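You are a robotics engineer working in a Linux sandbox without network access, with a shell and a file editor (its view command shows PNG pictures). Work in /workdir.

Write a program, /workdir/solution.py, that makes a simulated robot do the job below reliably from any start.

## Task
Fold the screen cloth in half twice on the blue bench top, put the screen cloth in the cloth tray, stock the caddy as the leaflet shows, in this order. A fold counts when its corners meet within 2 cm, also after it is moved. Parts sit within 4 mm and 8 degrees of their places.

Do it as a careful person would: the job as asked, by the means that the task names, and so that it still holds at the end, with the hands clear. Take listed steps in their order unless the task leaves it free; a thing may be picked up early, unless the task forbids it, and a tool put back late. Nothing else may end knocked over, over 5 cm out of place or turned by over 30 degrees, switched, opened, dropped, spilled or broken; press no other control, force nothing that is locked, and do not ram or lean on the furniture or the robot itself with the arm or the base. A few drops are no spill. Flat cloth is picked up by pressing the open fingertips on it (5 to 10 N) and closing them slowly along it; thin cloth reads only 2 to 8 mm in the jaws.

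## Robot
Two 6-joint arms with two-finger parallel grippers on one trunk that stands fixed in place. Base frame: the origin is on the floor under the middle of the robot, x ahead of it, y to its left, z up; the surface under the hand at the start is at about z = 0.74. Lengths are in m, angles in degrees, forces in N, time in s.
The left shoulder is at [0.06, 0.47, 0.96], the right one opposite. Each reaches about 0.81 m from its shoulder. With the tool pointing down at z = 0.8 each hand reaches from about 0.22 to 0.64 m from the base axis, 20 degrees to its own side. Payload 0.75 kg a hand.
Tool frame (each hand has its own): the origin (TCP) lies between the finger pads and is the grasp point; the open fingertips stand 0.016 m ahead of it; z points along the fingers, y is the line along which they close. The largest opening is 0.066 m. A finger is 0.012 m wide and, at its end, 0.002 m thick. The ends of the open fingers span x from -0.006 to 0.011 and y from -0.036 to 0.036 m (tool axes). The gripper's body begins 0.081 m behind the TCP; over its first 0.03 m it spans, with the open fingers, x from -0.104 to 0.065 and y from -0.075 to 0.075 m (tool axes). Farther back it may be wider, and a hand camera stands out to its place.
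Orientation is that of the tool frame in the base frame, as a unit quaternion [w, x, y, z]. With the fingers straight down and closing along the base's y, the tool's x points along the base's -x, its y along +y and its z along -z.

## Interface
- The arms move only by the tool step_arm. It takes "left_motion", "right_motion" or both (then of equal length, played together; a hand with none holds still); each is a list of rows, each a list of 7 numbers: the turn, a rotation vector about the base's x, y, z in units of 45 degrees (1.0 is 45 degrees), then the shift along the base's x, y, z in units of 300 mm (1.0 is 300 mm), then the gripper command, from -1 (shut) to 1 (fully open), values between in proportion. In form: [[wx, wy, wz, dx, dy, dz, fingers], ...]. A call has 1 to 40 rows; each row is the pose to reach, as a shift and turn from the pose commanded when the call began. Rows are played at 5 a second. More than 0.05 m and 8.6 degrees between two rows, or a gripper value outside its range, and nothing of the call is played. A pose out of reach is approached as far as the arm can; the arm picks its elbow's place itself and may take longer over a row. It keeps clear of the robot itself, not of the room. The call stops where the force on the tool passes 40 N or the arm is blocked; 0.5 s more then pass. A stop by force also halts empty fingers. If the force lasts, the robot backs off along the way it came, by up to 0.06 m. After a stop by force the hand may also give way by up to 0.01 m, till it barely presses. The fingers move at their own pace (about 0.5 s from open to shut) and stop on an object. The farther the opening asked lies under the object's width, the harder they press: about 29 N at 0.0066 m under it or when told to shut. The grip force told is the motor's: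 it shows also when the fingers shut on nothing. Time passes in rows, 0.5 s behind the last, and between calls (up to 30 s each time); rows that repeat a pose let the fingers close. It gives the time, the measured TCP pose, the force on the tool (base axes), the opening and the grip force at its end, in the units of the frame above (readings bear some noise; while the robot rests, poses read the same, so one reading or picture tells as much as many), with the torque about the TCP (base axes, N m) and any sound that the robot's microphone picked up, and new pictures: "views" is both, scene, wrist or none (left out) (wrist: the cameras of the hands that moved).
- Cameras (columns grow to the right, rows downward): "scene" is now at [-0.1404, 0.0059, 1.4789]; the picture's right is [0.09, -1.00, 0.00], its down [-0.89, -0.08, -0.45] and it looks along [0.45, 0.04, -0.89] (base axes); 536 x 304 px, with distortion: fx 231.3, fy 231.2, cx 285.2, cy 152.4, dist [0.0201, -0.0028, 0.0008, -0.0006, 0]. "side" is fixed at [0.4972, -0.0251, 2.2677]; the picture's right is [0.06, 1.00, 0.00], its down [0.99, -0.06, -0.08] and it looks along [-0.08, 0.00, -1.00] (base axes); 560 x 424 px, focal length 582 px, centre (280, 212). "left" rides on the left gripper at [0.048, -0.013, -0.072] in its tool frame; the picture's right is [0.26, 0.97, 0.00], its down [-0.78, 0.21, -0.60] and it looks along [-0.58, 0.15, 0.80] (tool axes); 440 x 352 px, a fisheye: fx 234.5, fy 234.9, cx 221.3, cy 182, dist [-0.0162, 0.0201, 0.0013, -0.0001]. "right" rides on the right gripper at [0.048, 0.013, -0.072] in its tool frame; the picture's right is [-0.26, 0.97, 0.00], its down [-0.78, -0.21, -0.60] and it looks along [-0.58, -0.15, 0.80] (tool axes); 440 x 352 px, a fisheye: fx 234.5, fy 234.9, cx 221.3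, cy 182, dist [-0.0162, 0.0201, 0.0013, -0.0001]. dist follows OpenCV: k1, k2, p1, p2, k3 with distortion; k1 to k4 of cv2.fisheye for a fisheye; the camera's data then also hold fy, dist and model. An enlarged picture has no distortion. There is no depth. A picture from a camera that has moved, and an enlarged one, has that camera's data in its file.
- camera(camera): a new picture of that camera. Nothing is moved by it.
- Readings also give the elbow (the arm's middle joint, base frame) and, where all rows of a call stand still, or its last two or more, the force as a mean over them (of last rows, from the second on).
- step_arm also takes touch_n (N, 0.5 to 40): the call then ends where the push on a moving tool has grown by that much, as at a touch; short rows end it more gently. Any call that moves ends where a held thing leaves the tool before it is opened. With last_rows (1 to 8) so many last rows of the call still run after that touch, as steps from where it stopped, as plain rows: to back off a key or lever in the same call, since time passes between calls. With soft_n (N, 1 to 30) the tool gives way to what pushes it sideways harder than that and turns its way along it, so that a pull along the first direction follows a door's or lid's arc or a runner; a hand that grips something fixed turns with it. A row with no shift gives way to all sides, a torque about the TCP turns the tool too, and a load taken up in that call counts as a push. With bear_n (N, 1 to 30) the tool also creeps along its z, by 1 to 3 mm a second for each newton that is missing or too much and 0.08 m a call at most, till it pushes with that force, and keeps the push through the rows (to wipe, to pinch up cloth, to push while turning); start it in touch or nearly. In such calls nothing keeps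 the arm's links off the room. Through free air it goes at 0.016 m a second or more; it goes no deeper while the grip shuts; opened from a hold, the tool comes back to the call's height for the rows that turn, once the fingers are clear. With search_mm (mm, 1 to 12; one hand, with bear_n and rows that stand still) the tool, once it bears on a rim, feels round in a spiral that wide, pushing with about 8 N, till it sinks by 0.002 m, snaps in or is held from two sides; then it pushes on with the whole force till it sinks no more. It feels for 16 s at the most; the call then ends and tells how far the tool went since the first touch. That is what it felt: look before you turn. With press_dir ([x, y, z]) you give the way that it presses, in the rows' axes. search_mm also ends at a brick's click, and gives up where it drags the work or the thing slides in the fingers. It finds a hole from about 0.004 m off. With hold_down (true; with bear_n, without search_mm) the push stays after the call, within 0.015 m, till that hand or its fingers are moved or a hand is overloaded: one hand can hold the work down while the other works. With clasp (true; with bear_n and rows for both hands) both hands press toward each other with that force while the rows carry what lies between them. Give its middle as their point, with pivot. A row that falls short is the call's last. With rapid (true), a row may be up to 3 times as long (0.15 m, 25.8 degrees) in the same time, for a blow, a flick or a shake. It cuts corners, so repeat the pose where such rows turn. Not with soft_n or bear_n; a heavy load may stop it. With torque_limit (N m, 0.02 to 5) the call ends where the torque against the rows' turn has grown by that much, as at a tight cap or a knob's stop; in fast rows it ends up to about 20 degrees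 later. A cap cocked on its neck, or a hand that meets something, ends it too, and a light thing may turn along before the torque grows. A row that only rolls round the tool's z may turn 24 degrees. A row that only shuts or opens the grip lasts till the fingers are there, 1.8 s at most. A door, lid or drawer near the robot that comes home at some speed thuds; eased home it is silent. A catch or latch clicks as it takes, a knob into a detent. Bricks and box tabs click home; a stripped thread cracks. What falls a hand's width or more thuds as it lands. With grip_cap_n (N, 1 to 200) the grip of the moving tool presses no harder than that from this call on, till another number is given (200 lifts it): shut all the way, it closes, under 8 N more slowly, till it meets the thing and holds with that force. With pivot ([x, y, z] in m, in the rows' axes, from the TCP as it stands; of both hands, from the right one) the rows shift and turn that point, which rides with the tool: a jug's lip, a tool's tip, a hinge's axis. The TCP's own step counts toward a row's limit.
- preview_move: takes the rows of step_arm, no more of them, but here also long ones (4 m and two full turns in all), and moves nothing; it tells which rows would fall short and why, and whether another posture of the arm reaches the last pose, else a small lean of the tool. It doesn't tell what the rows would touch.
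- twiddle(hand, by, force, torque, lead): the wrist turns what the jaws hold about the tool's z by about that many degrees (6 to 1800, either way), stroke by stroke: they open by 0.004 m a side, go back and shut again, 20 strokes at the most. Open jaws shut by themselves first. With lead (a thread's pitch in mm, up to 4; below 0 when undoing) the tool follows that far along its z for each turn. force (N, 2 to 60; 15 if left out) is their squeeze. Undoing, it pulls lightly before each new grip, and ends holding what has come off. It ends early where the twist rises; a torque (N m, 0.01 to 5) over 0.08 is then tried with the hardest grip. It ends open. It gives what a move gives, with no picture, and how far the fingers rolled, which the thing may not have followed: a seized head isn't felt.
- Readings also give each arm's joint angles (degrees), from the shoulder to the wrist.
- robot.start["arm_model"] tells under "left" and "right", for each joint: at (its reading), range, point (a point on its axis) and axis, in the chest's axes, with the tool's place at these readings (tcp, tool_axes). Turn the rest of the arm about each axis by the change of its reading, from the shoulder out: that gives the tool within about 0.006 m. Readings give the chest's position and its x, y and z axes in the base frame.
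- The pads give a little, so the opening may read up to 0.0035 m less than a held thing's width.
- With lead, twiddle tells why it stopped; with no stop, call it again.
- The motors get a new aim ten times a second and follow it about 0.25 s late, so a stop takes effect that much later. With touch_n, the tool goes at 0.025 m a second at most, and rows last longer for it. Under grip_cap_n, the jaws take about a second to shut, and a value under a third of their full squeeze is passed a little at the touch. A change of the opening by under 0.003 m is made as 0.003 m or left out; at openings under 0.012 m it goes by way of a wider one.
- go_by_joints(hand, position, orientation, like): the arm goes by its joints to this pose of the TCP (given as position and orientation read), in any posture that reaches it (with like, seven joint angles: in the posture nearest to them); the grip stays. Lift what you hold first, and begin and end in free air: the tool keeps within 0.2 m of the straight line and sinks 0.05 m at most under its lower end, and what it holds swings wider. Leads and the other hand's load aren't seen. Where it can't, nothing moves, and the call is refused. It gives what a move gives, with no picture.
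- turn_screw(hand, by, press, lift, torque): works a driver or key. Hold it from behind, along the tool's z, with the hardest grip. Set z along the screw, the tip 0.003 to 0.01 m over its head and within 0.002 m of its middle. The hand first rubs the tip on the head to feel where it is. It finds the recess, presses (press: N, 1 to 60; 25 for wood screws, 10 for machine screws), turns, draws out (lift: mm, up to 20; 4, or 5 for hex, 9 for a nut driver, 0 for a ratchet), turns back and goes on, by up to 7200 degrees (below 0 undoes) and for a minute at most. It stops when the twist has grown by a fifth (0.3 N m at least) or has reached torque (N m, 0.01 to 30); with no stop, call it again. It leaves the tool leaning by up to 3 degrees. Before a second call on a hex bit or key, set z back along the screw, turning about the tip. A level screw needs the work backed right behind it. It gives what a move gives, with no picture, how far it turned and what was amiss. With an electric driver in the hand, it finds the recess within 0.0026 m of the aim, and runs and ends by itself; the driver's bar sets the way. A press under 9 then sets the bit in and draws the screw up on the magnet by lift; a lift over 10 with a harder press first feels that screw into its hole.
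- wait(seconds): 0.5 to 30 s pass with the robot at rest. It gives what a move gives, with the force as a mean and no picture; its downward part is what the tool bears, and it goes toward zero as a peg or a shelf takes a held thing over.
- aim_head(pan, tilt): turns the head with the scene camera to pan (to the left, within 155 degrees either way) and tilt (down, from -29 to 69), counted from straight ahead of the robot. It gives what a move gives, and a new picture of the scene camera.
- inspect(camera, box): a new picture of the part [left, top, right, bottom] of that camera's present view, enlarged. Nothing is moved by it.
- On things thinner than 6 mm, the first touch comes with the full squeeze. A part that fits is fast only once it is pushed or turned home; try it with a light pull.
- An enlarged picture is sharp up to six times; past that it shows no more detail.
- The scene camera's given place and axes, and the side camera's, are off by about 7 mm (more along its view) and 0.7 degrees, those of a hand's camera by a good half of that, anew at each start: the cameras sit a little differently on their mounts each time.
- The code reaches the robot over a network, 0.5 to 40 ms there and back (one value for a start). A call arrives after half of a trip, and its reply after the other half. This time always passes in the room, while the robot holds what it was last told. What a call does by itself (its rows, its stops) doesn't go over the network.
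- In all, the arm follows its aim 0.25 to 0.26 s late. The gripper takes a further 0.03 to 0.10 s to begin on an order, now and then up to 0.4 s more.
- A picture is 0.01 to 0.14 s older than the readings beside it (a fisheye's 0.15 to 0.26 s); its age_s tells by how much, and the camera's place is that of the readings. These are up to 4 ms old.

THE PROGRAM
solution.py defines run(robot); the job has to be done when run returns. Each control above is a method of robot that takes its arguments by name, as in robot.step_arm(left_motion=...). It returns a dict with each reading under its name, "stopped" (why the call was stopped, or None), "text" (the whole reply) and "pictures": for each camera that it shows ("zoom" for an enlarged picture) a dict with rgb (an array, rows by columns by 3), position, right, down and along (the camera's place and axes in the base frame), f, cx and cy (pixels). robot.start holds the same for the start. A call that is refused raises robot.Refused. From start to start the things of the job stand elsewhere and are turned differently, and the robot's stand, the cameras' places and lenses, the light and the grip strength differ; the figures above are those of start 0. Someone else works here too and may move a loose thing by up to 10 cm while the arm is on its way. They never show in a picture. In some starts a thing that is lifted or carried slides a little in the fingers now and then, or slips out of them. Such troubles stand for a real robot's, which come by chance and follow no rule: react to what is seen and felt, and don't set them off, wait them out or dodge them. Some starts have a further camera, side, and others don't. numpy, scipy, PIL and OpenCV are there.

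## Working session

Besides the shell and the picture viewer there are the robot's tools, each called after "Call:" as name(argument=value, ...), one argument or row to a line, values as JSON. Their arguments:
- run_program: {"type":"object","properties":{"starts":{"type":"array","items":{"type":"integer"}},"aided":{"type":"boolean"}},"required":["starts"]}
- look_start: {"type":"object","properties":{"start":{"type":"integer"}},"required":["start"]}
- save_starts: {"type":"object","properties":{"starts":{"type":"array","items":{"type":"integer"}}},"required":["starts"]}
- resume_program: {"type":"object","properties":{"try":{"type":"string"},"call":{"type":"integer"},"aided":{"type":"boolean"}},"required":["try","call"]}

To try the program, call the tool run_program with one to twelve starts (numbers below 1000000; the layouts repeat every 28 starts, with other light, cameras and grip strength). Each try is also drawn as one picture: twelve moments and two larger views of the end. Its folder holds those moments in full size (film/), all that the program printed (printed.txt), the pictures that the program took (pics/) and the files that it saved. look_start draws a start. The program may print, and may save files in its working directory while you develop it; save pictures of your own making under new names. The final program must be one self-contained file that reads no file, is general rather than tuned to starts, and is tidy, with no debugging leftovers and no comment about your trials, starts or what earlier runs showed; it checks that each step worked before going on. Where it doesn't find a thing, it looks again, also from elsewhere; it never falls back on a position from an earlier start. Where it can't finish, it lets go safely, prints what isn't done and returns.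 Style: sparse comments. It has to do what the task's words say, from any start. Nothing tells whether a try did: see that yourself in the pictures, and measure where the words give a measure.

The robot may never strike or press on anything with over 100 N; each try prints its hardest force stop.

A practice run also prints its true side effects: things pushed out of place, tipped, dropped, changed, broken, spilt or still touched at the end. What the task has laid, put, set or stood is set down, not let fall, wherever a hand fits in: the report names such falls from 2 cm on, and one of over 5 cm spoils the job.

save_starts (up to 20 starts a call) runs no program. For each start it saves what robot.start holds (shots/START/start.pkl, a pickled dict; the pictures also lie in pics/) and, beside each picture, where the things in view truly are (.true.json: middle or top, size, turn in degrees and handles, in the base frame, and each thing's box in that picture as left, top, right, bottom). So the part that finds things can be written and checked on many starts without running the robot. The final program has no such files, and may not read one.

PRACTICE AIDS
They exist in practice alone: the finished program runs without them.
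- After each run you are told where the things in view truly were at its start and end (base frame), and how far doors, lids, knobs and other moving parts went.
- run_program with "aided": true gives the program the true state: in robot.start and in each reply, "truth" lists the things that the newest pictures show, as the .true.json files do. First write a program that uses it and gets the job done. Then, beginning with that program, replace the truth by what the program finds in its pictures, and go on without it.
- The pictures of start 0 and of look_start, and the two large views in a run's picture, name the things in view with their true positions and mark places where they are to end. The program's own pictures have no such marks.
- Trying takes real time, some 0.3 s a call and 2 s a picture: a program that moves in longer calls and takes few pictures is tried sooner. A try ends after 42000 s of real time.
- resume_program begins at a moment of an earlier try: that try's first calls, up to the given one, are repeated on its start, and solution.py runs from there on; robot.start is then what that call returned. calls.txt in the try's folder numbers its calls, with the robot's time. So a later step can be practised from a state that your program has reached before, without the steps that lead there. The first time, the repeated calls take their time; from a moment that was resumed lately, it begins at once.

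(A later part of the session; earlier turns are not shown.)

```bash
cd /workdir && grep -h -E "^C|STOP" runs/{249,250}_*/log.txt | cut -c1-110
```

```text
C land #12 (2 7 2) (12 6 10) (5 4 14) max 17 top 21 c3 (62 65 0) 
C hold #15 (1 7 2) (11 7 10) (0 7 14) max 16 top 34 c3 (62 65 0) [-49.5   2.4] 5.1
C down #18 (1 6 1) (3 8 11) (-14 11 14) max 23 top 37 c3 (74 63 4) 3.0
C end #25 (-0 7 1) (2 8 10) (-15 11 14) max 23 top 24 c3 (72 62 4) 
C land #12 (-4 13 2) (9 4 3) (1 3 10) max 15 top 21 c3 (66 61 0) 
STOP call 14 stopped in row 10 (left hand): the held thing left the tool; the commanded pose is now the measur
C hold #16 (-4 13 2) (9 4 3) (-8 10 10) max 19 top 31 c3 (66 61 0) [-52.3   6.2] 3.4
C down #19 (-0 9 1) (6 1 4) (-15 7 10) max 23 top 45 c3 (71 61 4) 3.4
C end #26 (-1 9 1) (5 1 4) (-16 7 10) max 23 top 29 c3 (72 61 4) 
```

```bash
cd /workdir && cat tools/final.py && python3 tools/final.py && python3 tools/lint.py; wc solution.py
```

```text
import glob,re,sys
src=''.join(open(f).read() for f in sorted(glob.glob('/workdir/src/[a-g]_*.py')))
src=''.join(l for l in src.splitlines(True) if not re.match(r'\s*note\(',l))
open(sys.argv[1] if len(sys.argv)>1 else '/workdir/solution.py','w').write(src)
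 1815 11365 90727 solution.py
```

Call:
run_program(
  starts=[485,486,487,488,489,490,491,492,493,494,495,496],
)

```text
start 485: the program ran to its end; ended at 455 s after 297 calls; force stops 0; side effects: none; picture: runs/251_start485/film.png
truly, at the start (base frame, m): screen cloth middle [0.484, 0.059, 0.741], its own corners [[0.342, 0.216, 0.741], [0.327, -0.082, 0.741], [0.625, -0.092, 0.742], [0.638, 0.196, 0.741]], 100% lying open; blue bench top top [0.585, 0.025, 0.74], turned -90.0 degrees; cloth tray inside top [0.435, 0.36, 0.744], turned -90.0 degrees; cleaning caddy middle [0.507, -0.409, 0.754], turned -89.0 degrees; solvent bottle middle [0.352, -0.357, 0.793], turned -1.0 degrees; screen spray middle [0.339, -0.222, 0.794], turned 50.0 degrees; finger cot tube middle [0.291, -0.343, 0.775], turned -10.0 degrees; air blower middle [0.602, -0.226, 0.794], turned 103.0 degrees; swab tube middle [0.274, -0.485, 0.783], turned -42.0 degrees; lens brush middle [0.284, -0.113, 0.78], turned 97.0 degrees; inspection torch middle [0.351, -0.512, 0.782], turned 6.0 degrees; sticker tub middle [0.36, -0.143, 0.769], turned -89.0 degrees; leaflet middle [0.771, -0.227, 0.873], turned -97.0 degrees
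truly, at the end (base frame, m): screen cloth middle [0.431, 0.367, 0.748], its own corners [[0.507, 0.301, 0.747], [0.501, 0.298, 0.756], [0.503, 0.309, 0.758], [0.502, 0.303, 0.745]], 26% lying open; blue bench top top [0.585, 0.025, 0.74], turned -90.0 degrees; cloth tray inside top [0.435, 0.36, 0.744], turned -90.0 degrees; cleaning caddy middle [0.507, -0.409, 0.754], turned -89.0 degrees; solvent bottle middle [0.535, -0.32, 0.798], turned 35.0 degrees; screen spray middle [0.537, -0.38, 0.799], turned 19.0 degrees; finger cot tube middle [0.539, -0.432, 0.78], turned 15.0 degrees; air blower middle [0.539, -0.496, 0.799], turned 75.0 degrees; swab tube middle [0.471, -0.322, 0.788], turned -18.0 degrees; lens brush middle [0.473, -0.381, 0.785], turned 111.0 degrees; inspection torch middle [0.474, -0.435, 0.787], turned 20.0 degrees; sticker tub middle [0.474, -0.496, 0.774], turned -141.0 degrees; cloth tray middle [0.435, 0.36, 0.752], turned -90.0 degrees; red lead middle [0.392, -0.915, 0.742]

start 486: the program ran to its end; ended at 475 s after 287 calls; force stops 0; side effects: none; picture: runs/251_start486/film.png
truly, at the start (base frame, m): screen cloth middle [0.427, 0.119, 0.741], its own corners [[0.254, 0.241, 0.741], [0.304, -0.053, 0.741], [0.598, 0.002, 0.742], [0.547, 0.286, 0.741]], 100% lying open; blue bench top top [0.585, 0.075, 0.74], turned -90.0 degrees; cloth tray inside top [0.435, 0.41, 0.744], turned -90.0 degrees; cleaning caddy middle [0.546, -0.3, 0.754], turned 111.0 degrees; solvent bottle middle [0.306, -0.212, 0.793], turned 126.0 degrees; screen spray middle [0.442, -0.128, 0.794], turned 157.0 degrees; finger cot tube middle [0.386, -0.201, 0.775], turned 99.0 degrees; air blower middle [0.305, -0.397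, 0.794], turned 1.0 degrees; swab tube middle [0.361, -0.3, 0.783], turned -80.0 degrees; lens brush middle [0.324, -0.114, 0.78], turned -101.0 degrees; inspection torch middle [0.319, -0.469, 0.782], turned -78.0 degrees; sticker tub middle [0.269, -0.044, 0.769], turned -130.0 degrees; leaflet middle [0.79, -0.144, 0.873], turned -86.0 degrees; cloth tray middle [0.435, 0.41, 0.752], turned -90.0 degrees
truly, at the end (base frame, m): screen cloth middle [0.431, 0.419, 0.748], its own corners [[0.498, 0.345, 0.746], [0.493, 0.342, 0.757], [0.5, 0.354, 0.759], [0.489, 0.346, 0.745]], 27% lying open; blue bench top top [0.585, 0.075, 0.74], turned -90.0 degrees; cloth tray inside top [0.435, 0.41, 0.744], turned -90.0 degrees; cleaning caddy middle [0.546, -0.3, 0.754], turned 111.0 degrees; solvent bottle middle [0.549, -0.394, 0.798], turned 49.0 degrees; screen spray middle [0.527, -0.337, 0.799], turned 131.0 degrees; finger cot tube middle [0.508, -0.288, 0.78], turned 142.0 degrees; air blower middle [0.486, -0.23, 0.799], turned -26.0 degrees; swab tube middle [0.61, -0.369, 0.788], turned -99.0 degrees; lens brush middle [0.588, -0.315, 0.785], turned 157.0 degrees; inspection torch middle [0.569, -0.263, 0.787], turned -56.0 degrees; sticker tub middle [0.547, -0.207, 0.774], turned -163.0 degrees; cloth tray middle [0.435, 0.41, 0.752], turned -90.0 degrees; red lead middle [0.392, -0.865, 0.742]; red power plug middle [0.54, -0.83, 0.745], turned -90.0 degrees

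start 487: the program ran to its end; ended at 449 s after 284 calls; force stops 0; side effects: none; picture: runs/251_start487/film.png
truly, at the start (base frame, m): screen cloth middle [0.395, 0.195, 0.741], its own corners [[0.235, 0.333, 0.741], [0.256, 0.036, 0.741], [0.554, 0.062, 0.742], [0.531, 0.35, 0.741]], 100% lying open; blue bench top top [0.535, 0.175, 0.74], turned -90.0 degrees; cloth tray inside top [0.385, 0.51, 0.744], turned -90.0 degrees; cleaning caddy middle [0.422, -0.049, 0.754], turned -177.0 degrees; solvent bottle middle [0.464, -0.297, 0.793], turned -41.0 degrees; screen spray middle [0.249, -0.109, 0.794], turned -102.0 degrees; finger cot tube middle [0.285, -0.393, 0.775], turned -169.0 degrees; air blower middle [0.25, -0.183, 0.794], turned -151.0 degrees; swab tube middle [0.261, -0.28, 0.783], turned -174.0 degrees; lens brush middle [0.224, -0.006, 0.78], turned 94.0 degrees; inspection torch middle [0.389, -0.315, 0.782], turned -103.0 degrees; sticker tub middle [0.361, -0.199, 0.769], turned 160.0 degrees; cloth tray middle [0.385, 0.51, 0.752], turned -90.0 degrees
truly, at the end (base frame, m): screen cloth middle [0.382, 0.519, 0.748], its own corners [[0.458, 0.45, 0.746], [0.452, 0.447, 0.758], [0.455, 0.463, 0.749], [0.451, 0.451, 0.745]], 26% lying open; blue bench top top [0.535, 0.175, 0.74], turned -90.0 degrees; cloth tray inside top [0.385, 0.51, 0.744], turned -90.0 degrees; cleaning caddy middle [0.422, -0.049, 0.754], turned -177.0 degrees; solvent bottle middle [0.51, -0.075, 0.798], turned -43.0 degrees; screen spray middle [0.451, -0.079, 0.799], turned -100.0 degrees; finger cot tube middle [0.398, -0.082, 0.78], turned -159.0 degrees; air blower middle [0.337, -0.086, 0.799], turned -123.0 degrees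; swab tube middle [0.507, -0.012, 0.788], turned 118.0 degrees; lens brush middle [0.449, -0.015, 0.785], turned -56.0 degrees; inspection torch middle [0.395, -0.017, 0.787], turned -73.0 degrees; sticker tub middle [0.336, -0.018, 0.774], turned 178.0 degrees; cloth tray middle [0.385, 0.51, 0.752], turned -90.0 degrees; red lead middle [0.342, -0.765, 0.742]; red power plug middle [0.49, -0.73, 0.745], turned -90.0 degrees; red usb plug middle [0.488, -0.8, 0.744], turned -90.0 degrees

start 488: the program ran to its end; ended at 468 s after 298 calls; force stops 0; side effects: none; picture: runs/251_start488/film.png
truly, at the start (base frame, m): screen cloth middle [0.349, 0.152, 0.741], its own corners [[0.192, 0.293, 0.741], [0.207, -0.004, 0.741], [0.505, 0.016, 0.742], [0.488, 0.304, 0.741]], 100% lying open; blue bench top top [0.535, 0.125, 0.74], turned -90.0 degrees; cloth tray inside top [0.385, 0.46, 0.744], turned -90.0 degrees; cleaning caddy middle [0.508, -0.132, 0.754], turned -95.0 degrees; solvent bottle middle [0.233, -0.319, 0.793], turned -108.0 degrees; screen spray middle [0.429, -0.371, 0.794], turned -19.0 degrees; finger cot tube middle [0.327, -0.307, 0.775], turned -68.0 degrees; air blower middle [0.236, -0.238, 0.794], turned 32.0 degrees; swab tube middle [0.372, -0.219, 0.783], turned -176.0 degrees; lens brush middle [0.336, -0.16, 0.78], turned -105.0 degrees; inspection torch middle [0.222, -0.15, 0.782], turned -155.0 degrees; sticker tub middle [0.344, -0.044, 0.769], turned -70.0 degrees
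truly, at the end (base frame, m): screen cloth middle [0.378, 0.476, 0.749], its own corners [[0.46, 0.421, 0.745], [0.457, 0.415, 0.752], [0.462, 0.425, 0.756], [0.449, 0.42, 0.745]], 25% lying open; blue bench top top [0.535, 0.125, 0.74], turned -90.0 degrees; cloth tray inside top [0.385, 0.46, 0.744], turned -90.0 degrees; cleaning caddy middle [0.508, -0.132, 0.754], turned -95.0 degrees; solvent bottle middle [0.546, -0.048, 0.798], turned 177.0 degrees; screen spray middle [0.54, -0.107, 0.799], turned 4.0 degrees; finger cot tube middle [0.537, -0.16, 0.78], turned -48.0 degrees; air blower middle [0.533, -0.22, 0.799], turned 48.0 degrees; swab tube middle [0.482, -0.042, 0.788], turned -169.0 degrees; lens brush middle [0.476, -0.1, 0.785], turned -122.0 degrees; inspection torch middle [0.473, -0.155, 0.787], turned -131.0 degrees; sticker tub middle [0.468, -0.215, 0.774], turned -93.0 degrees; cloth tray middle [0.385, 0.46, 0.752], turned -90.0 degrees; red lead middle [0.342, -0.815, 0.742]; red power plug middle [0.49, -0.78, 0.745], turned -90.0 degrees; red usb plug middle [0.488, -0.85, 0.744], turned -90.0 degrees

start 489: the program ran to its end; ended at 453 s after 292 calls; force stops 0; side effects: none; picture: runs/251_start489/film.png
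truly, at the start (base frame, m): screen cloth middle [0.431, 0.151, 0.741], its own corners [[0.252, 0.264, 0.741], [0.317, -0.027, 0.741], [0.608, 0.043, 0.742], [0.543, 0.324, 0.741]], 100% lying open; blue bench top top [0.535, 0.125, 0.74], turned -90.0 degrees; cloth tray inside top [0.385, 0.46, 0.744], turned -90.0 degrees; cleaning caddy middle [0.472, -0.172, 0.754], turned -92.0 degrees; solvent bottle middle [0.342, -0.077, 0.793], turned -86.0 degrees; screen spray middle [0.338, -0.431, 0.794], turned -49.0 degrees; finger cot tube middle [0.345, -0.168, 0.775], turned -21.0 degrees; air blower middle [0.256, -0.334, 0.794], turned 72.0 degrees; swab tube middle [0.23, -0.096, 0.783], turned 22.0 degrees; lens brush middle [0.288, -0.23, 0.78], turned -86.0 degrees; inspection torch middle [0.328, -0.281, 0.782], turned 94.0 degrees; sticker tub middle [0.421, -0.399, 0.769], turned 11.0 degrees
truly, at the end (base frame, m): screen cloth middle [0.385, 0.465, 0.748], its own corners [[0.459, 0.395, 0.746], [0.453, 0.393, 0.757], [0.456, 0.406, 0.761], [0.452, 0.397, 0.745]], 27% lying open; blue bench top top [0.535, 0.125, 0.74], turned -90.0 degrees; cloth tray inside top [0.385, 0.46, 0.744], turned -90.0 degrees; cleaning caddy middle [0.472, -0.172, 0.754], turned -92.0 degrees; solvent bottle middle [0.506, -0.087, 0.798], turned -70.0 degrees; screen spray middle [0.503, -0.145, 0.799], turned -21.0 degrees; finger cot tube middle [0.501, -0.2, 0.78], turned -6.0 degrees; air blower middle [0.501, -0.259, 0.799], turned 64.0 degrees; swab tube middle [0.443, -0.083, 0.788], turned 22.0 degrees; lens brush middle [0.441, -0.141, 0.785], turned -62.0 degrees; inspection torch middle [0.438, -0.196, 0.787], turned 94.0 degrees; sticker tub middle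 [0.435, -0.256, 0.774], turned 29.0 degrees; cloth tray middle [0.385, 0.46, 0.752], turned -90.0 degrees; red lead middle [0.342, -0.815, 0.742]; red power plug middle [0.49, -0.78, 0.745], turned -90.0 degrees; red usb plug middle [0.488, -0.85, 0.744], turned -90.0 degrees

start 490: the program ran to its end; ended at 553 s after 357 calls; force stops 0; side effects: none; picture: runs/251_start490/film.png
truly, at the start (base frame, m): screen cloth middle [0.368, 0.153, 0.741], its own corners [[0.193, 0.272, 0.741], [0.248, -0.021, 0.741], [0.541, 0.039, 0.742], [0.486, 0.322, 0.741]], 100% lying open; blue bench top top [0.535, 0.125, 0.74], turned -90.0 degrees; cloth tray inside top [0.385, 0.46, 0.744], turned -90.0 degrees; cleaning caddy middle [0.511, -0.208, 0.754], turned -101.0 degrees; solvent bottle middle [0.384, -0.248, 0.793], turned -149.0 degrees; screen spray middle [0.277, -0.182, 0.794], turned -45.0 degrees; finger cot tube middle [0.344, -0.182, 0.775], turned 98.0 degrees; air blower middle [0.362, -0.045, 0.794], turned 105.0 degrees; swab tube middle [0.209, -0.012, 0.783], turned 150.0 degrees; lens brush middle [0.224, -0.096, 0.78], turned -2.0 degrees; inspection torch middle [0.318, -0.275, 0.782], turned 176.0 degrees; sticker tub middle [0.383, -0.396, 0.769], turned -143.0 degrees; leaflet middle [0.724, -0.099, 0.873], turned -86.0 degrees
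truly, at the end (base frame, m): screen cloth middle [0.383, 0.471, 0.749], its own corners [[0.468, 0.421, 0.745], [0.466, 0.414, 0.756], [0.465, 0.418, 0.757], [0.456, 0.417, 0.745]], 26% lying open; blue bench top top [0.535, 0.125, 0.74], turned -90.0 degrees; cloth tray inside top [0.385, 0.46, 0.744], turned -90.0 degrees; cleaning caddy middle [0.511, -0.208, 0.754], turned -101.0 degrees; solvent bottle middle [0.557, -0.128, 0.798], turned -118.0 degrees; screen spray middle [0.546, -0.186, 0.799], turned -67.0 degrees; finger cot tube middle [0.537, -0.238, 0.78], turned 108.0 degrees; air blower middle [0.526, -0.299, 0.799], turned 71.0 degrees; swab tube middle [0.494, -0.116, 0.788], turned 98.0 degrees; lens brush middle [0.483, -0.174, 0.785], turned 66.0 degrees; inspection torch middle [0.473, -0.227, 0.787], turned 170.0 degrees; sticker tub middle [0.463, -0.285, 0.774], turned -131.0 degrees; cloth tray middle [0.385, 0.46, 0.752], turned -90.0 degrees; red lead middle [0.342, -0.815, 0.742]; red power plug middle [0.49, -0.78, 0.745], turned -90.0 degrees; red usb plug middle [0.488, -0.85, 0.744], turned -90.0 degrees

start 491: the program ran to its end; ended at 430 s after 267 calls; force stops 0; side effects: none; picture: runs/251_start491/film.png
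truly, at the start (base frame, m): screen cloth middle [0.467, 0.057, 0.741], its own corners [[0.309, 0.198, 0.741], [0.325, -0.1, 0.741], [0.623, -0.079, 0.742], [0.606, 0.209, 0.741]], 100% lying open; blue bench top top [0.585, 0.025, 0.74], turned -90.0 degrees; cloth tray inside top [0.435, 0.36, 0.744], turned -90.0 degrees; cleaning caddy middle [0.585, -0.282, 0.754], turned -89.0 degrees; solvent bottle middle [0.546, -0.467, 0.793], turned 120.0 degrees; screen spray middle [0.347, -0.14, 0.794], turned -118.0 degrees; finger cot tube middle [0.433, -0.196, 0.775], turned -109.0 degrees; air blower middle [0.339, -0.456, 0.794], turned -77.0 degrees; swab tube middle [0.383, -0.323, 0.783], turned 75.0 degrees; lens brush middle [0.282, -0.282, 0.78], turned -89.0 degrees; inspection torch middle [0.331, -0.317, 0.782], turned 164.0 degrees; sticker tub middle [0.282, -0.205, 0.769], turned 43.0 degrees; cloth tray middle [0.435, 0.36, 0.752], turned -90.0 degrees; leaflet middle [0.766, -0.265, 0.873], turned -90.0 degrees
truly, at the end (base frame, m): screen cloth middle [0.434, 0.375, 0.748], its own corners [[0.501, 0.301, 0.746], [0.498, 0.302, 0.757], [0.497, 0.303, 0.759], [0.497, 0.303, 0.745]], 26% lying open; blue bench top top [0.585, 0.025, 0.74], turned -90.0 degrees; cloth tray inside top [0.435, 0.36, 0.744], turned -90.0 degrees; cleaning caddy middle [0.585, -0.282, 0.754], turned -89.0 degrees; solvent bottle middle [0.613, -0.195, 0.798], turned 117.0 degrees; screen spray middle [0.614, -0.253, 0.799], turned -145.0 degrees; finger cot tube middle [0.616, -0.306, 0.78], turned -91.0 degrees; air blower middle [0.616, -0.368, 0.799], turned -109.0 degrees; swab tube middle [0.548, -0.195, 0.788], turned 80.0 degrees; lens brush middle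 [0.551, -0.254, 0.785], turned -51.0 degrees; inspection torch middle [0.551, -0.307, 0.787], turned 153.0 degrees; sticker tub middle [0.553, -0.368, 0.774], turned 4.0 degrees; cloth tray middle [0.435, 0.36, 0.752], turned -90.0 degrees; red lead middle [0.392, -0.915, 0.742]

start 492: the program ran to its end; ended at 441 s after 280 calls; force stops 0; side effects: none; picture: runs/251_start492/film.png
truly, at the start (base frame, m): screen cloth middle [0.413, 0.089, 0.741], its own corners [[0.252, 0.225, 0.741], [0.276, -0.071, 0.741], [0.573, -0.042, 0.742], [0.548, 0.245, 0.741]], 100% lying open; blue bench top top [0.585, 0.075, 0.74], turned -90.0 degrees; cloth tray inside top [0.435, 0.41, 0.744], turned -90.0 degrees; cleaning caddy middle [0.533, -0.369, 0.754], turned 97.0 degrees; solvent bottle middle [0.293, -0.338, 0.793], turned -163.0 degrees; screen spray middle [0.26, -0.239, 0.794], turned -27.0 degrees; finger cot tube middle [0.279, -0.181, 0.775], turned -73.0 degrees; air blower middle [0.379, -0.098, 0.794], turned 19.0 degrees; swab tube middle [0.403, -0.449, 0.783], turned -125.0 degrees; lens brush middle [0.349, -0.46, 0.78], turned -29.0 degrees; inspection torch middle [0.447, -0.131, 0.782], turned 4.0 degrees; sticker tub middle [0.381, -0.336, 0.769], turned -53.0 degrees; leaflet middle [0.752, -0.184, 0.873], turned -83.0 degrees; cloth tray middle [0.435, 0.41, 0.752], turned -90.0 degrees
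truly, at the end (base frame, m): screen cloth middle [0.432, 0.426, 0.748], its own corners [[0.5, 0.354, 0.747], [0.495, 0.35, 0.756], [0.493, 0.36, 0.76], [0.498, 0.356, 0.745]], 26% lying open; blue bench top top [0.585, 0.075, 0.74], turned -90.0 degrees; cloth tray inside top [0.435, 0.41, 0.744], turned -90.0 degrees; cleaning caddy middle [0.533, -0.369, 0.754], turned 97.0 degrees; solvent bottle middle [0.511, -0.46, 0.798], turned 119.0 degrees; screen spray middle [0.505, -0.4, 0.799], turned -67.0 degrees; finger cot tube middle [0.499, -0.347, 0.78], turned -60.0 degrees; air blower middle [0.492, -0.288, 0.799], turned 22.0 degrees; swab tube middle [0.576, -0.451, 0.788], turned -124.0 degrees; lens brush middle [0.57, -0.393, 0.785], turned -95.0 degrees; inspection torch middle [0.563, -0.339, 0.787], turned -22.0 degrees; sticker tub middle [0.558, -0.28, 0.774], turned -55.0 degrees; cloth tray middle [0.435, 0.41, 0.752], turned -90.0 degrees; red lead middle [0.392, -0.865, 0.742]; red power plug middle [0.54, -0.83, 0.745], turned -90.0 degrees

start 493: the program ran to its end; ended at 445 s after 280 calls; force stops 0; side effects: none; picture: runs/251_start493/film.png
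truly, at the start (base frame, m): screen cloth middle [0.397, 0.068, 0.741], its own corners [[0.251, 0.221, 0.741], [0.243, -0.077, 0.741], [0.542, -0.08, 0.742], [0.548, 0.209, 0.741]], 100% lying open; blue bench top top [0.535, 0.025, 0.74], turned -90.0 degrees; cloth tray inside top [0.385, 0.36, 0.744], turned -90.0 degrees; cleaning caddy middle [0.518, -0.411, 0.754], turned -89.0 degrees; solvent bottle middle [0.387, -0.519, 0.793], turned 156.0 degrees; screen spray middle [0.293, -0.296, 0.794], turned 68.0 degrees; finger cot tube middle [0.39, -0.396, 0.775], turned -9.0 degrees; air blower middle [0.233, -0.199, 0.794], turned 111.0 degrees; swab tube middle [0.442, -0.143, 0.783], turned 63.0 degrees; lens brush middle [0.293, -0.406, 0.78], turned -78.0 degrees; inspection torch middle [0.352, -0.225, 0.782], turned -46.0 degrees; sticker tub middle [0.233, -0.339, 0.769], turned -1.0 degrees; cloth tray middle [0.385, 0.36, 0.752], turned -90.0 degrees
truly, at the end (base frame, m): screen cloth middle [0.38, 0.378, 0.748], its own corners [[0.448, 0.305, 0.747], [0.441, 0.302, 0.754], [0.44, 0.307, 0.761], [0.445, 0.307, 0.745]], 26% lying open; blue bench top top [0.535, 0.025, 0.74], turned -90.0 degrees; cloth tray inside top [0.385, 0.36, 0.744], turned -90.0 degrees; cleaning caddy middle [0.518, -0.411, 0.754], turned -89.0 degrees; solvent bottle middle [0.547, -0.323, 0.798], turned -139.0 degrees; screen spray middle [0.548, -0.38, 0.799], turned 41.0 degrees; finger cot tube middle [0.548, -0.435, 0.78], turned 33.0 degrees; air blower middle [0.55, -0.495, 0.799], turned 101.0 degrees; swab tube middle [0.483, -0.324, 0.788], turned 42.0 degrees; lens brush middle [0.483, -0.384, 0.785], turned -22.0 degrees; inspection torch middle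 [0.484, -0.436, 0.787], turned -81.0 degrees; sticker tub middle [0.485, -0.497, 0.774], turned -12.0 degrees; cloth tray middle [0.385, 0.36, 0.752], turned -90.0 degrees; red lead middle [0.342, -0.915, 0.742]; red power plug middle [0.49, -0.88, 0.745], turned -90.0 degrees

start 494: the program ran to its end; ended at 524 s after 316 calls; force stops 0; side effects: none; picture: runs/251_start494/film.png
truly, at the start (base frame, m): screen cloth middle [0.49, 0.107, 0.741], its own corners [[0.336, 0.251, 0.741], [0.345, -0.047, 0.741], [0.644, -0.032, 0.742], [0.632, 0.256, 0.741]], 100% lying open; blue bench top top [0.585, 0.075, 0.74], turned -90.0 degrees; cloth tray inside top [0.435, 0.41, 0.744], turned -90.0 degrees; cleaning caddy middle [0.569, -0.259, 0.754], turned -99.0 degrees; solvent bottle middle [0.334, -0.463, 0.793], turned -127.0 degrees; screen spray middle [0.4, -0.434, 0.794], turned -120.0 degrees; finger cot tube middle [0.354, -0.286, 0.775], turned -148.0 degrees; air blower middle [0.296, -0.357, 0.794], turned 49.0 degrees; swab tube middle [0.342, -0.114, 0.783], turned -29.0 degrees; lens brush middle [0.455, -0.205, 0.78], turned 36.0 degrees; inspection torch middle [0.454, -0.121, 0.782], turned -91.0 degrees; sticker tub middle [0.39, -0.174, 0.769], turned -39.0 degrees
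truly, at the end (base frame, m): screen cloth middle [0.426, 0.434, 0.748], its own corners [[0.49, 0.357, 0.747], [0.486, 0.354, 0.756], [0.49, 0.363, 0.759], [0.483, 0.36, 0.745]], 26% lying open; blue bench top top [0.585, 0.075, 0.74], turned -90.0 degrees; cloth tray inside top [0.435, 0.41, 0.744], turned -90.0 degrees; cleaning caddy middle [0.569, -0.259, 0.754], turned -99.0 degrees; solvent bottle middle [0.613, -0.177, 0.798], turned 139.0 degrees; screen spray middle [0.603, -0.235, 0.799], turned -103.0 degrees; finger cot tube middle [0.597, -0.29, 0.78], turned -132.0 degrees; air blower middle [0.586, -0.349, 0.799], turned 36.0 degrees; swab tube middle [0.55, -0.167, 0.788], turned -49.0 degrees; lens brush middle [0.541, -0.226, 0.785], turned 60.0 degrees; inspection torch middle [0.533, -0.279, 0.787], turned -109.0 degrees; sticker tub middle [0.523, -0.339, 0.774], turned -63.0 degrees; cloth tray middle [0.435, 0.41, 0.752], turned -90.0 degrees; red lead middle [0.392, -0.865, 0.742]; red power plug middle [0.54, -0.83, 0.745], turned -90.0 degrees

start 495: the program ran to its end; ended at 487 s after 313 calls; force stops 0; side effects: none; picture: runs/251_start495/film.png
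truly, at the start (base frame, m): screen cloth middle [0.407, 0.12, 0.741], its own corners [[0.243, 0.253, 0.741], [0.273, -0.043, 0.741], [0.57, -0.008, 0.742], [0.539, 0.279, 0.741]], 100% lying open; blue bench top top [0.585, 0.075, 0.74], turned -90.0 degrees; cloth tray inside top [0.435, 0.41, 0.744], turned -90.0 degrees; cleaning caddy middle [0.554, -0.308, 0.754], turned -65.0 degrees; solvent bottle middle [0.398, -0.307, 0.793], turned 50.0 degrees; screen spray middle [0.264, -0.337, 0.794], turned -171.0 degrees; finger cot tube middle [0.329, -0.388, 0.775], turned 166.0 degrees; air blower middle [0.293, -0.264, 0.794], turned 148.0 degrees; swab tube middle [0.291, -0.1, 0.783], turned -156.0 degrees; lens brush middle [0.447, -0.135, 0.78], turned -152.0 degrees; inspection torch middle [0.368, -0.442, 0.782], turned 43.0 degrees; sticker tub middle [0.385, -0.114, 0.769], turned -142.0 degrees; cloth tray middle [0.435, 0.41, 0.752], turned -90.0 degrees
truly, at the end (base frame, m): screen cloth middle [0.432, 0.419, 0.748], its own corners [[0.51, 0.353, 0.745], [0.504, 0.348, 0.751], [0.51, 0.364, 0.749], [0.497, 0.353, 0.745]], 26% lying open; blue bench top top [0.585, 0.075, 0.74], turned -90.0 degrees; cloth tray inside top [0.435, 0.41, 0.744], turned -90.0 degrees; cleaning caddy middle [0.554, -0.308, 0.754], turned -65.0 degrees; solvent bottle middle [0.543, -0.215, 0.798], turned 102.0 degrees; screen spray middle [0.568, -0.268, 0.799], turned 178.0 degrees; finger cot tube middle [0.594, -0.317, 0.78], turned 106.0 degrees; air blower middle [0.619, -0.371, 0.799], turned 117.0 degrees; swab tube middle [0.485, -0.243, 0.788], turned 175.0 degrees; lens brush middle [0.51, -0.296, 0.785], turned 119.0 degrees; inspection torch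 middle [0.534, -0.344, 0.787], turned 54.0 degrees; sticker tub middle [0.559, -0.4, 0.774], turned -161.0 degrees; cloth tray middle [0.435, 0.41, 0.752], turned -90.0 degrees; red lead middle [0.392, -0.865, 0.742]; red power plug middle [0.54, -0.83, 0.745], turned -90.0 degrees

start 496: the program ran to its end; ended at 444 s after 273 calls; force stops 0; side effects: none; picture: runs/251_start496/film.png
truly, at the start (base frame, m): screen cloth middle [0.37, 0.07, 0.741], its own corners [[0.224, 0.223, 0.741], [0.217, -0.075, 0.741], [0.515, -0.077, 0.742], [0.52, 0.211, 0.741]], 100% lying open; blue bench top top [0.535, 0.025, 0.74], turned -90.0 degrees; cloth tray inside top [0.385, 0.36, 0.744], turned -90.0 degrees; cleaning caddy middle [0.467, -0.262, 0.754], turned 93.0 degrees; solvent bottle middle [0.257, -0.424, 0.793], turned 174.0 degrees; screen spray middle [0.313, -0.149, 0.794], turned 85.0 degrees; finger cot tube middle [0.232, -0.357, 0.775], turned 167.0 degrees; air blower middle [0.338, -0.209, 0.794], turned -83.0 degrees; swab tube middle [0.231, -0.295, 0.783], turned 140.0 degrees; lens brush middle [0.286, -0.298, 0.78], turned 160.0 degrees; inspection torch middle [0.346, -0.378, 0.782], turned -127.0 degrees; sticker tub middle [0.342, -0.321, 0.769], turned -13.0 degrees; leaflet middle [0.695, -0.257, 0.873], turned -85.0 degrees; cloth tray middle [0.385, 0.36, 0.752], turned -90.0 degrees
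truly, at the end (base frame, m): screen cloth middle [0.383, 0.381, 0.748], its own corners [[0.455, 0.311, 0.747], [0.45, 0.311, 0.756], [0.448, 0.313, 0.76], [0.451, 0.315, 0.745]], 27% lying open; blue bench top top [0.535, 0.025, 0.74], turned -90.0 degrees; cloth tray inside top [0.385, 0.36, 0.744], turned -90.0 degrees; cleaning caddy middle [0.468, -0.262, 0.754], turned 93.0 degrees; solvent bottle middle [0.441, -0.353, 0.798], turned -141.0 degrees; screen spray middle [0.439, -0.293, 0.799], turned 48.0 degrees; finger cot tube middle [0.435, -0.239, 0.78], turned -74.0 degrees; air blower middle [0.432, -0.177, 0.799], turned -88.0 degrees; swab tube middle [0.506, -0.348, 0.788], turned 139.0 degrees; lens brush middle [0.504, -0.29, 0.785], turned -145.0 degrees; inspection torch middle [0.5, -0.236, 0.787], turned -116.0 degrees; sticker tub middle [0.498, -0.175, 0.774], turned 73.0 degrees; cloth tray middle [0.385, 0.36, 0.752], turned -90.0 degrees; red lead middle [0.342, -0.915, 0.742]; red power plug middle [0.49, -0.88, 0.745], turned -90.0 degrees
```

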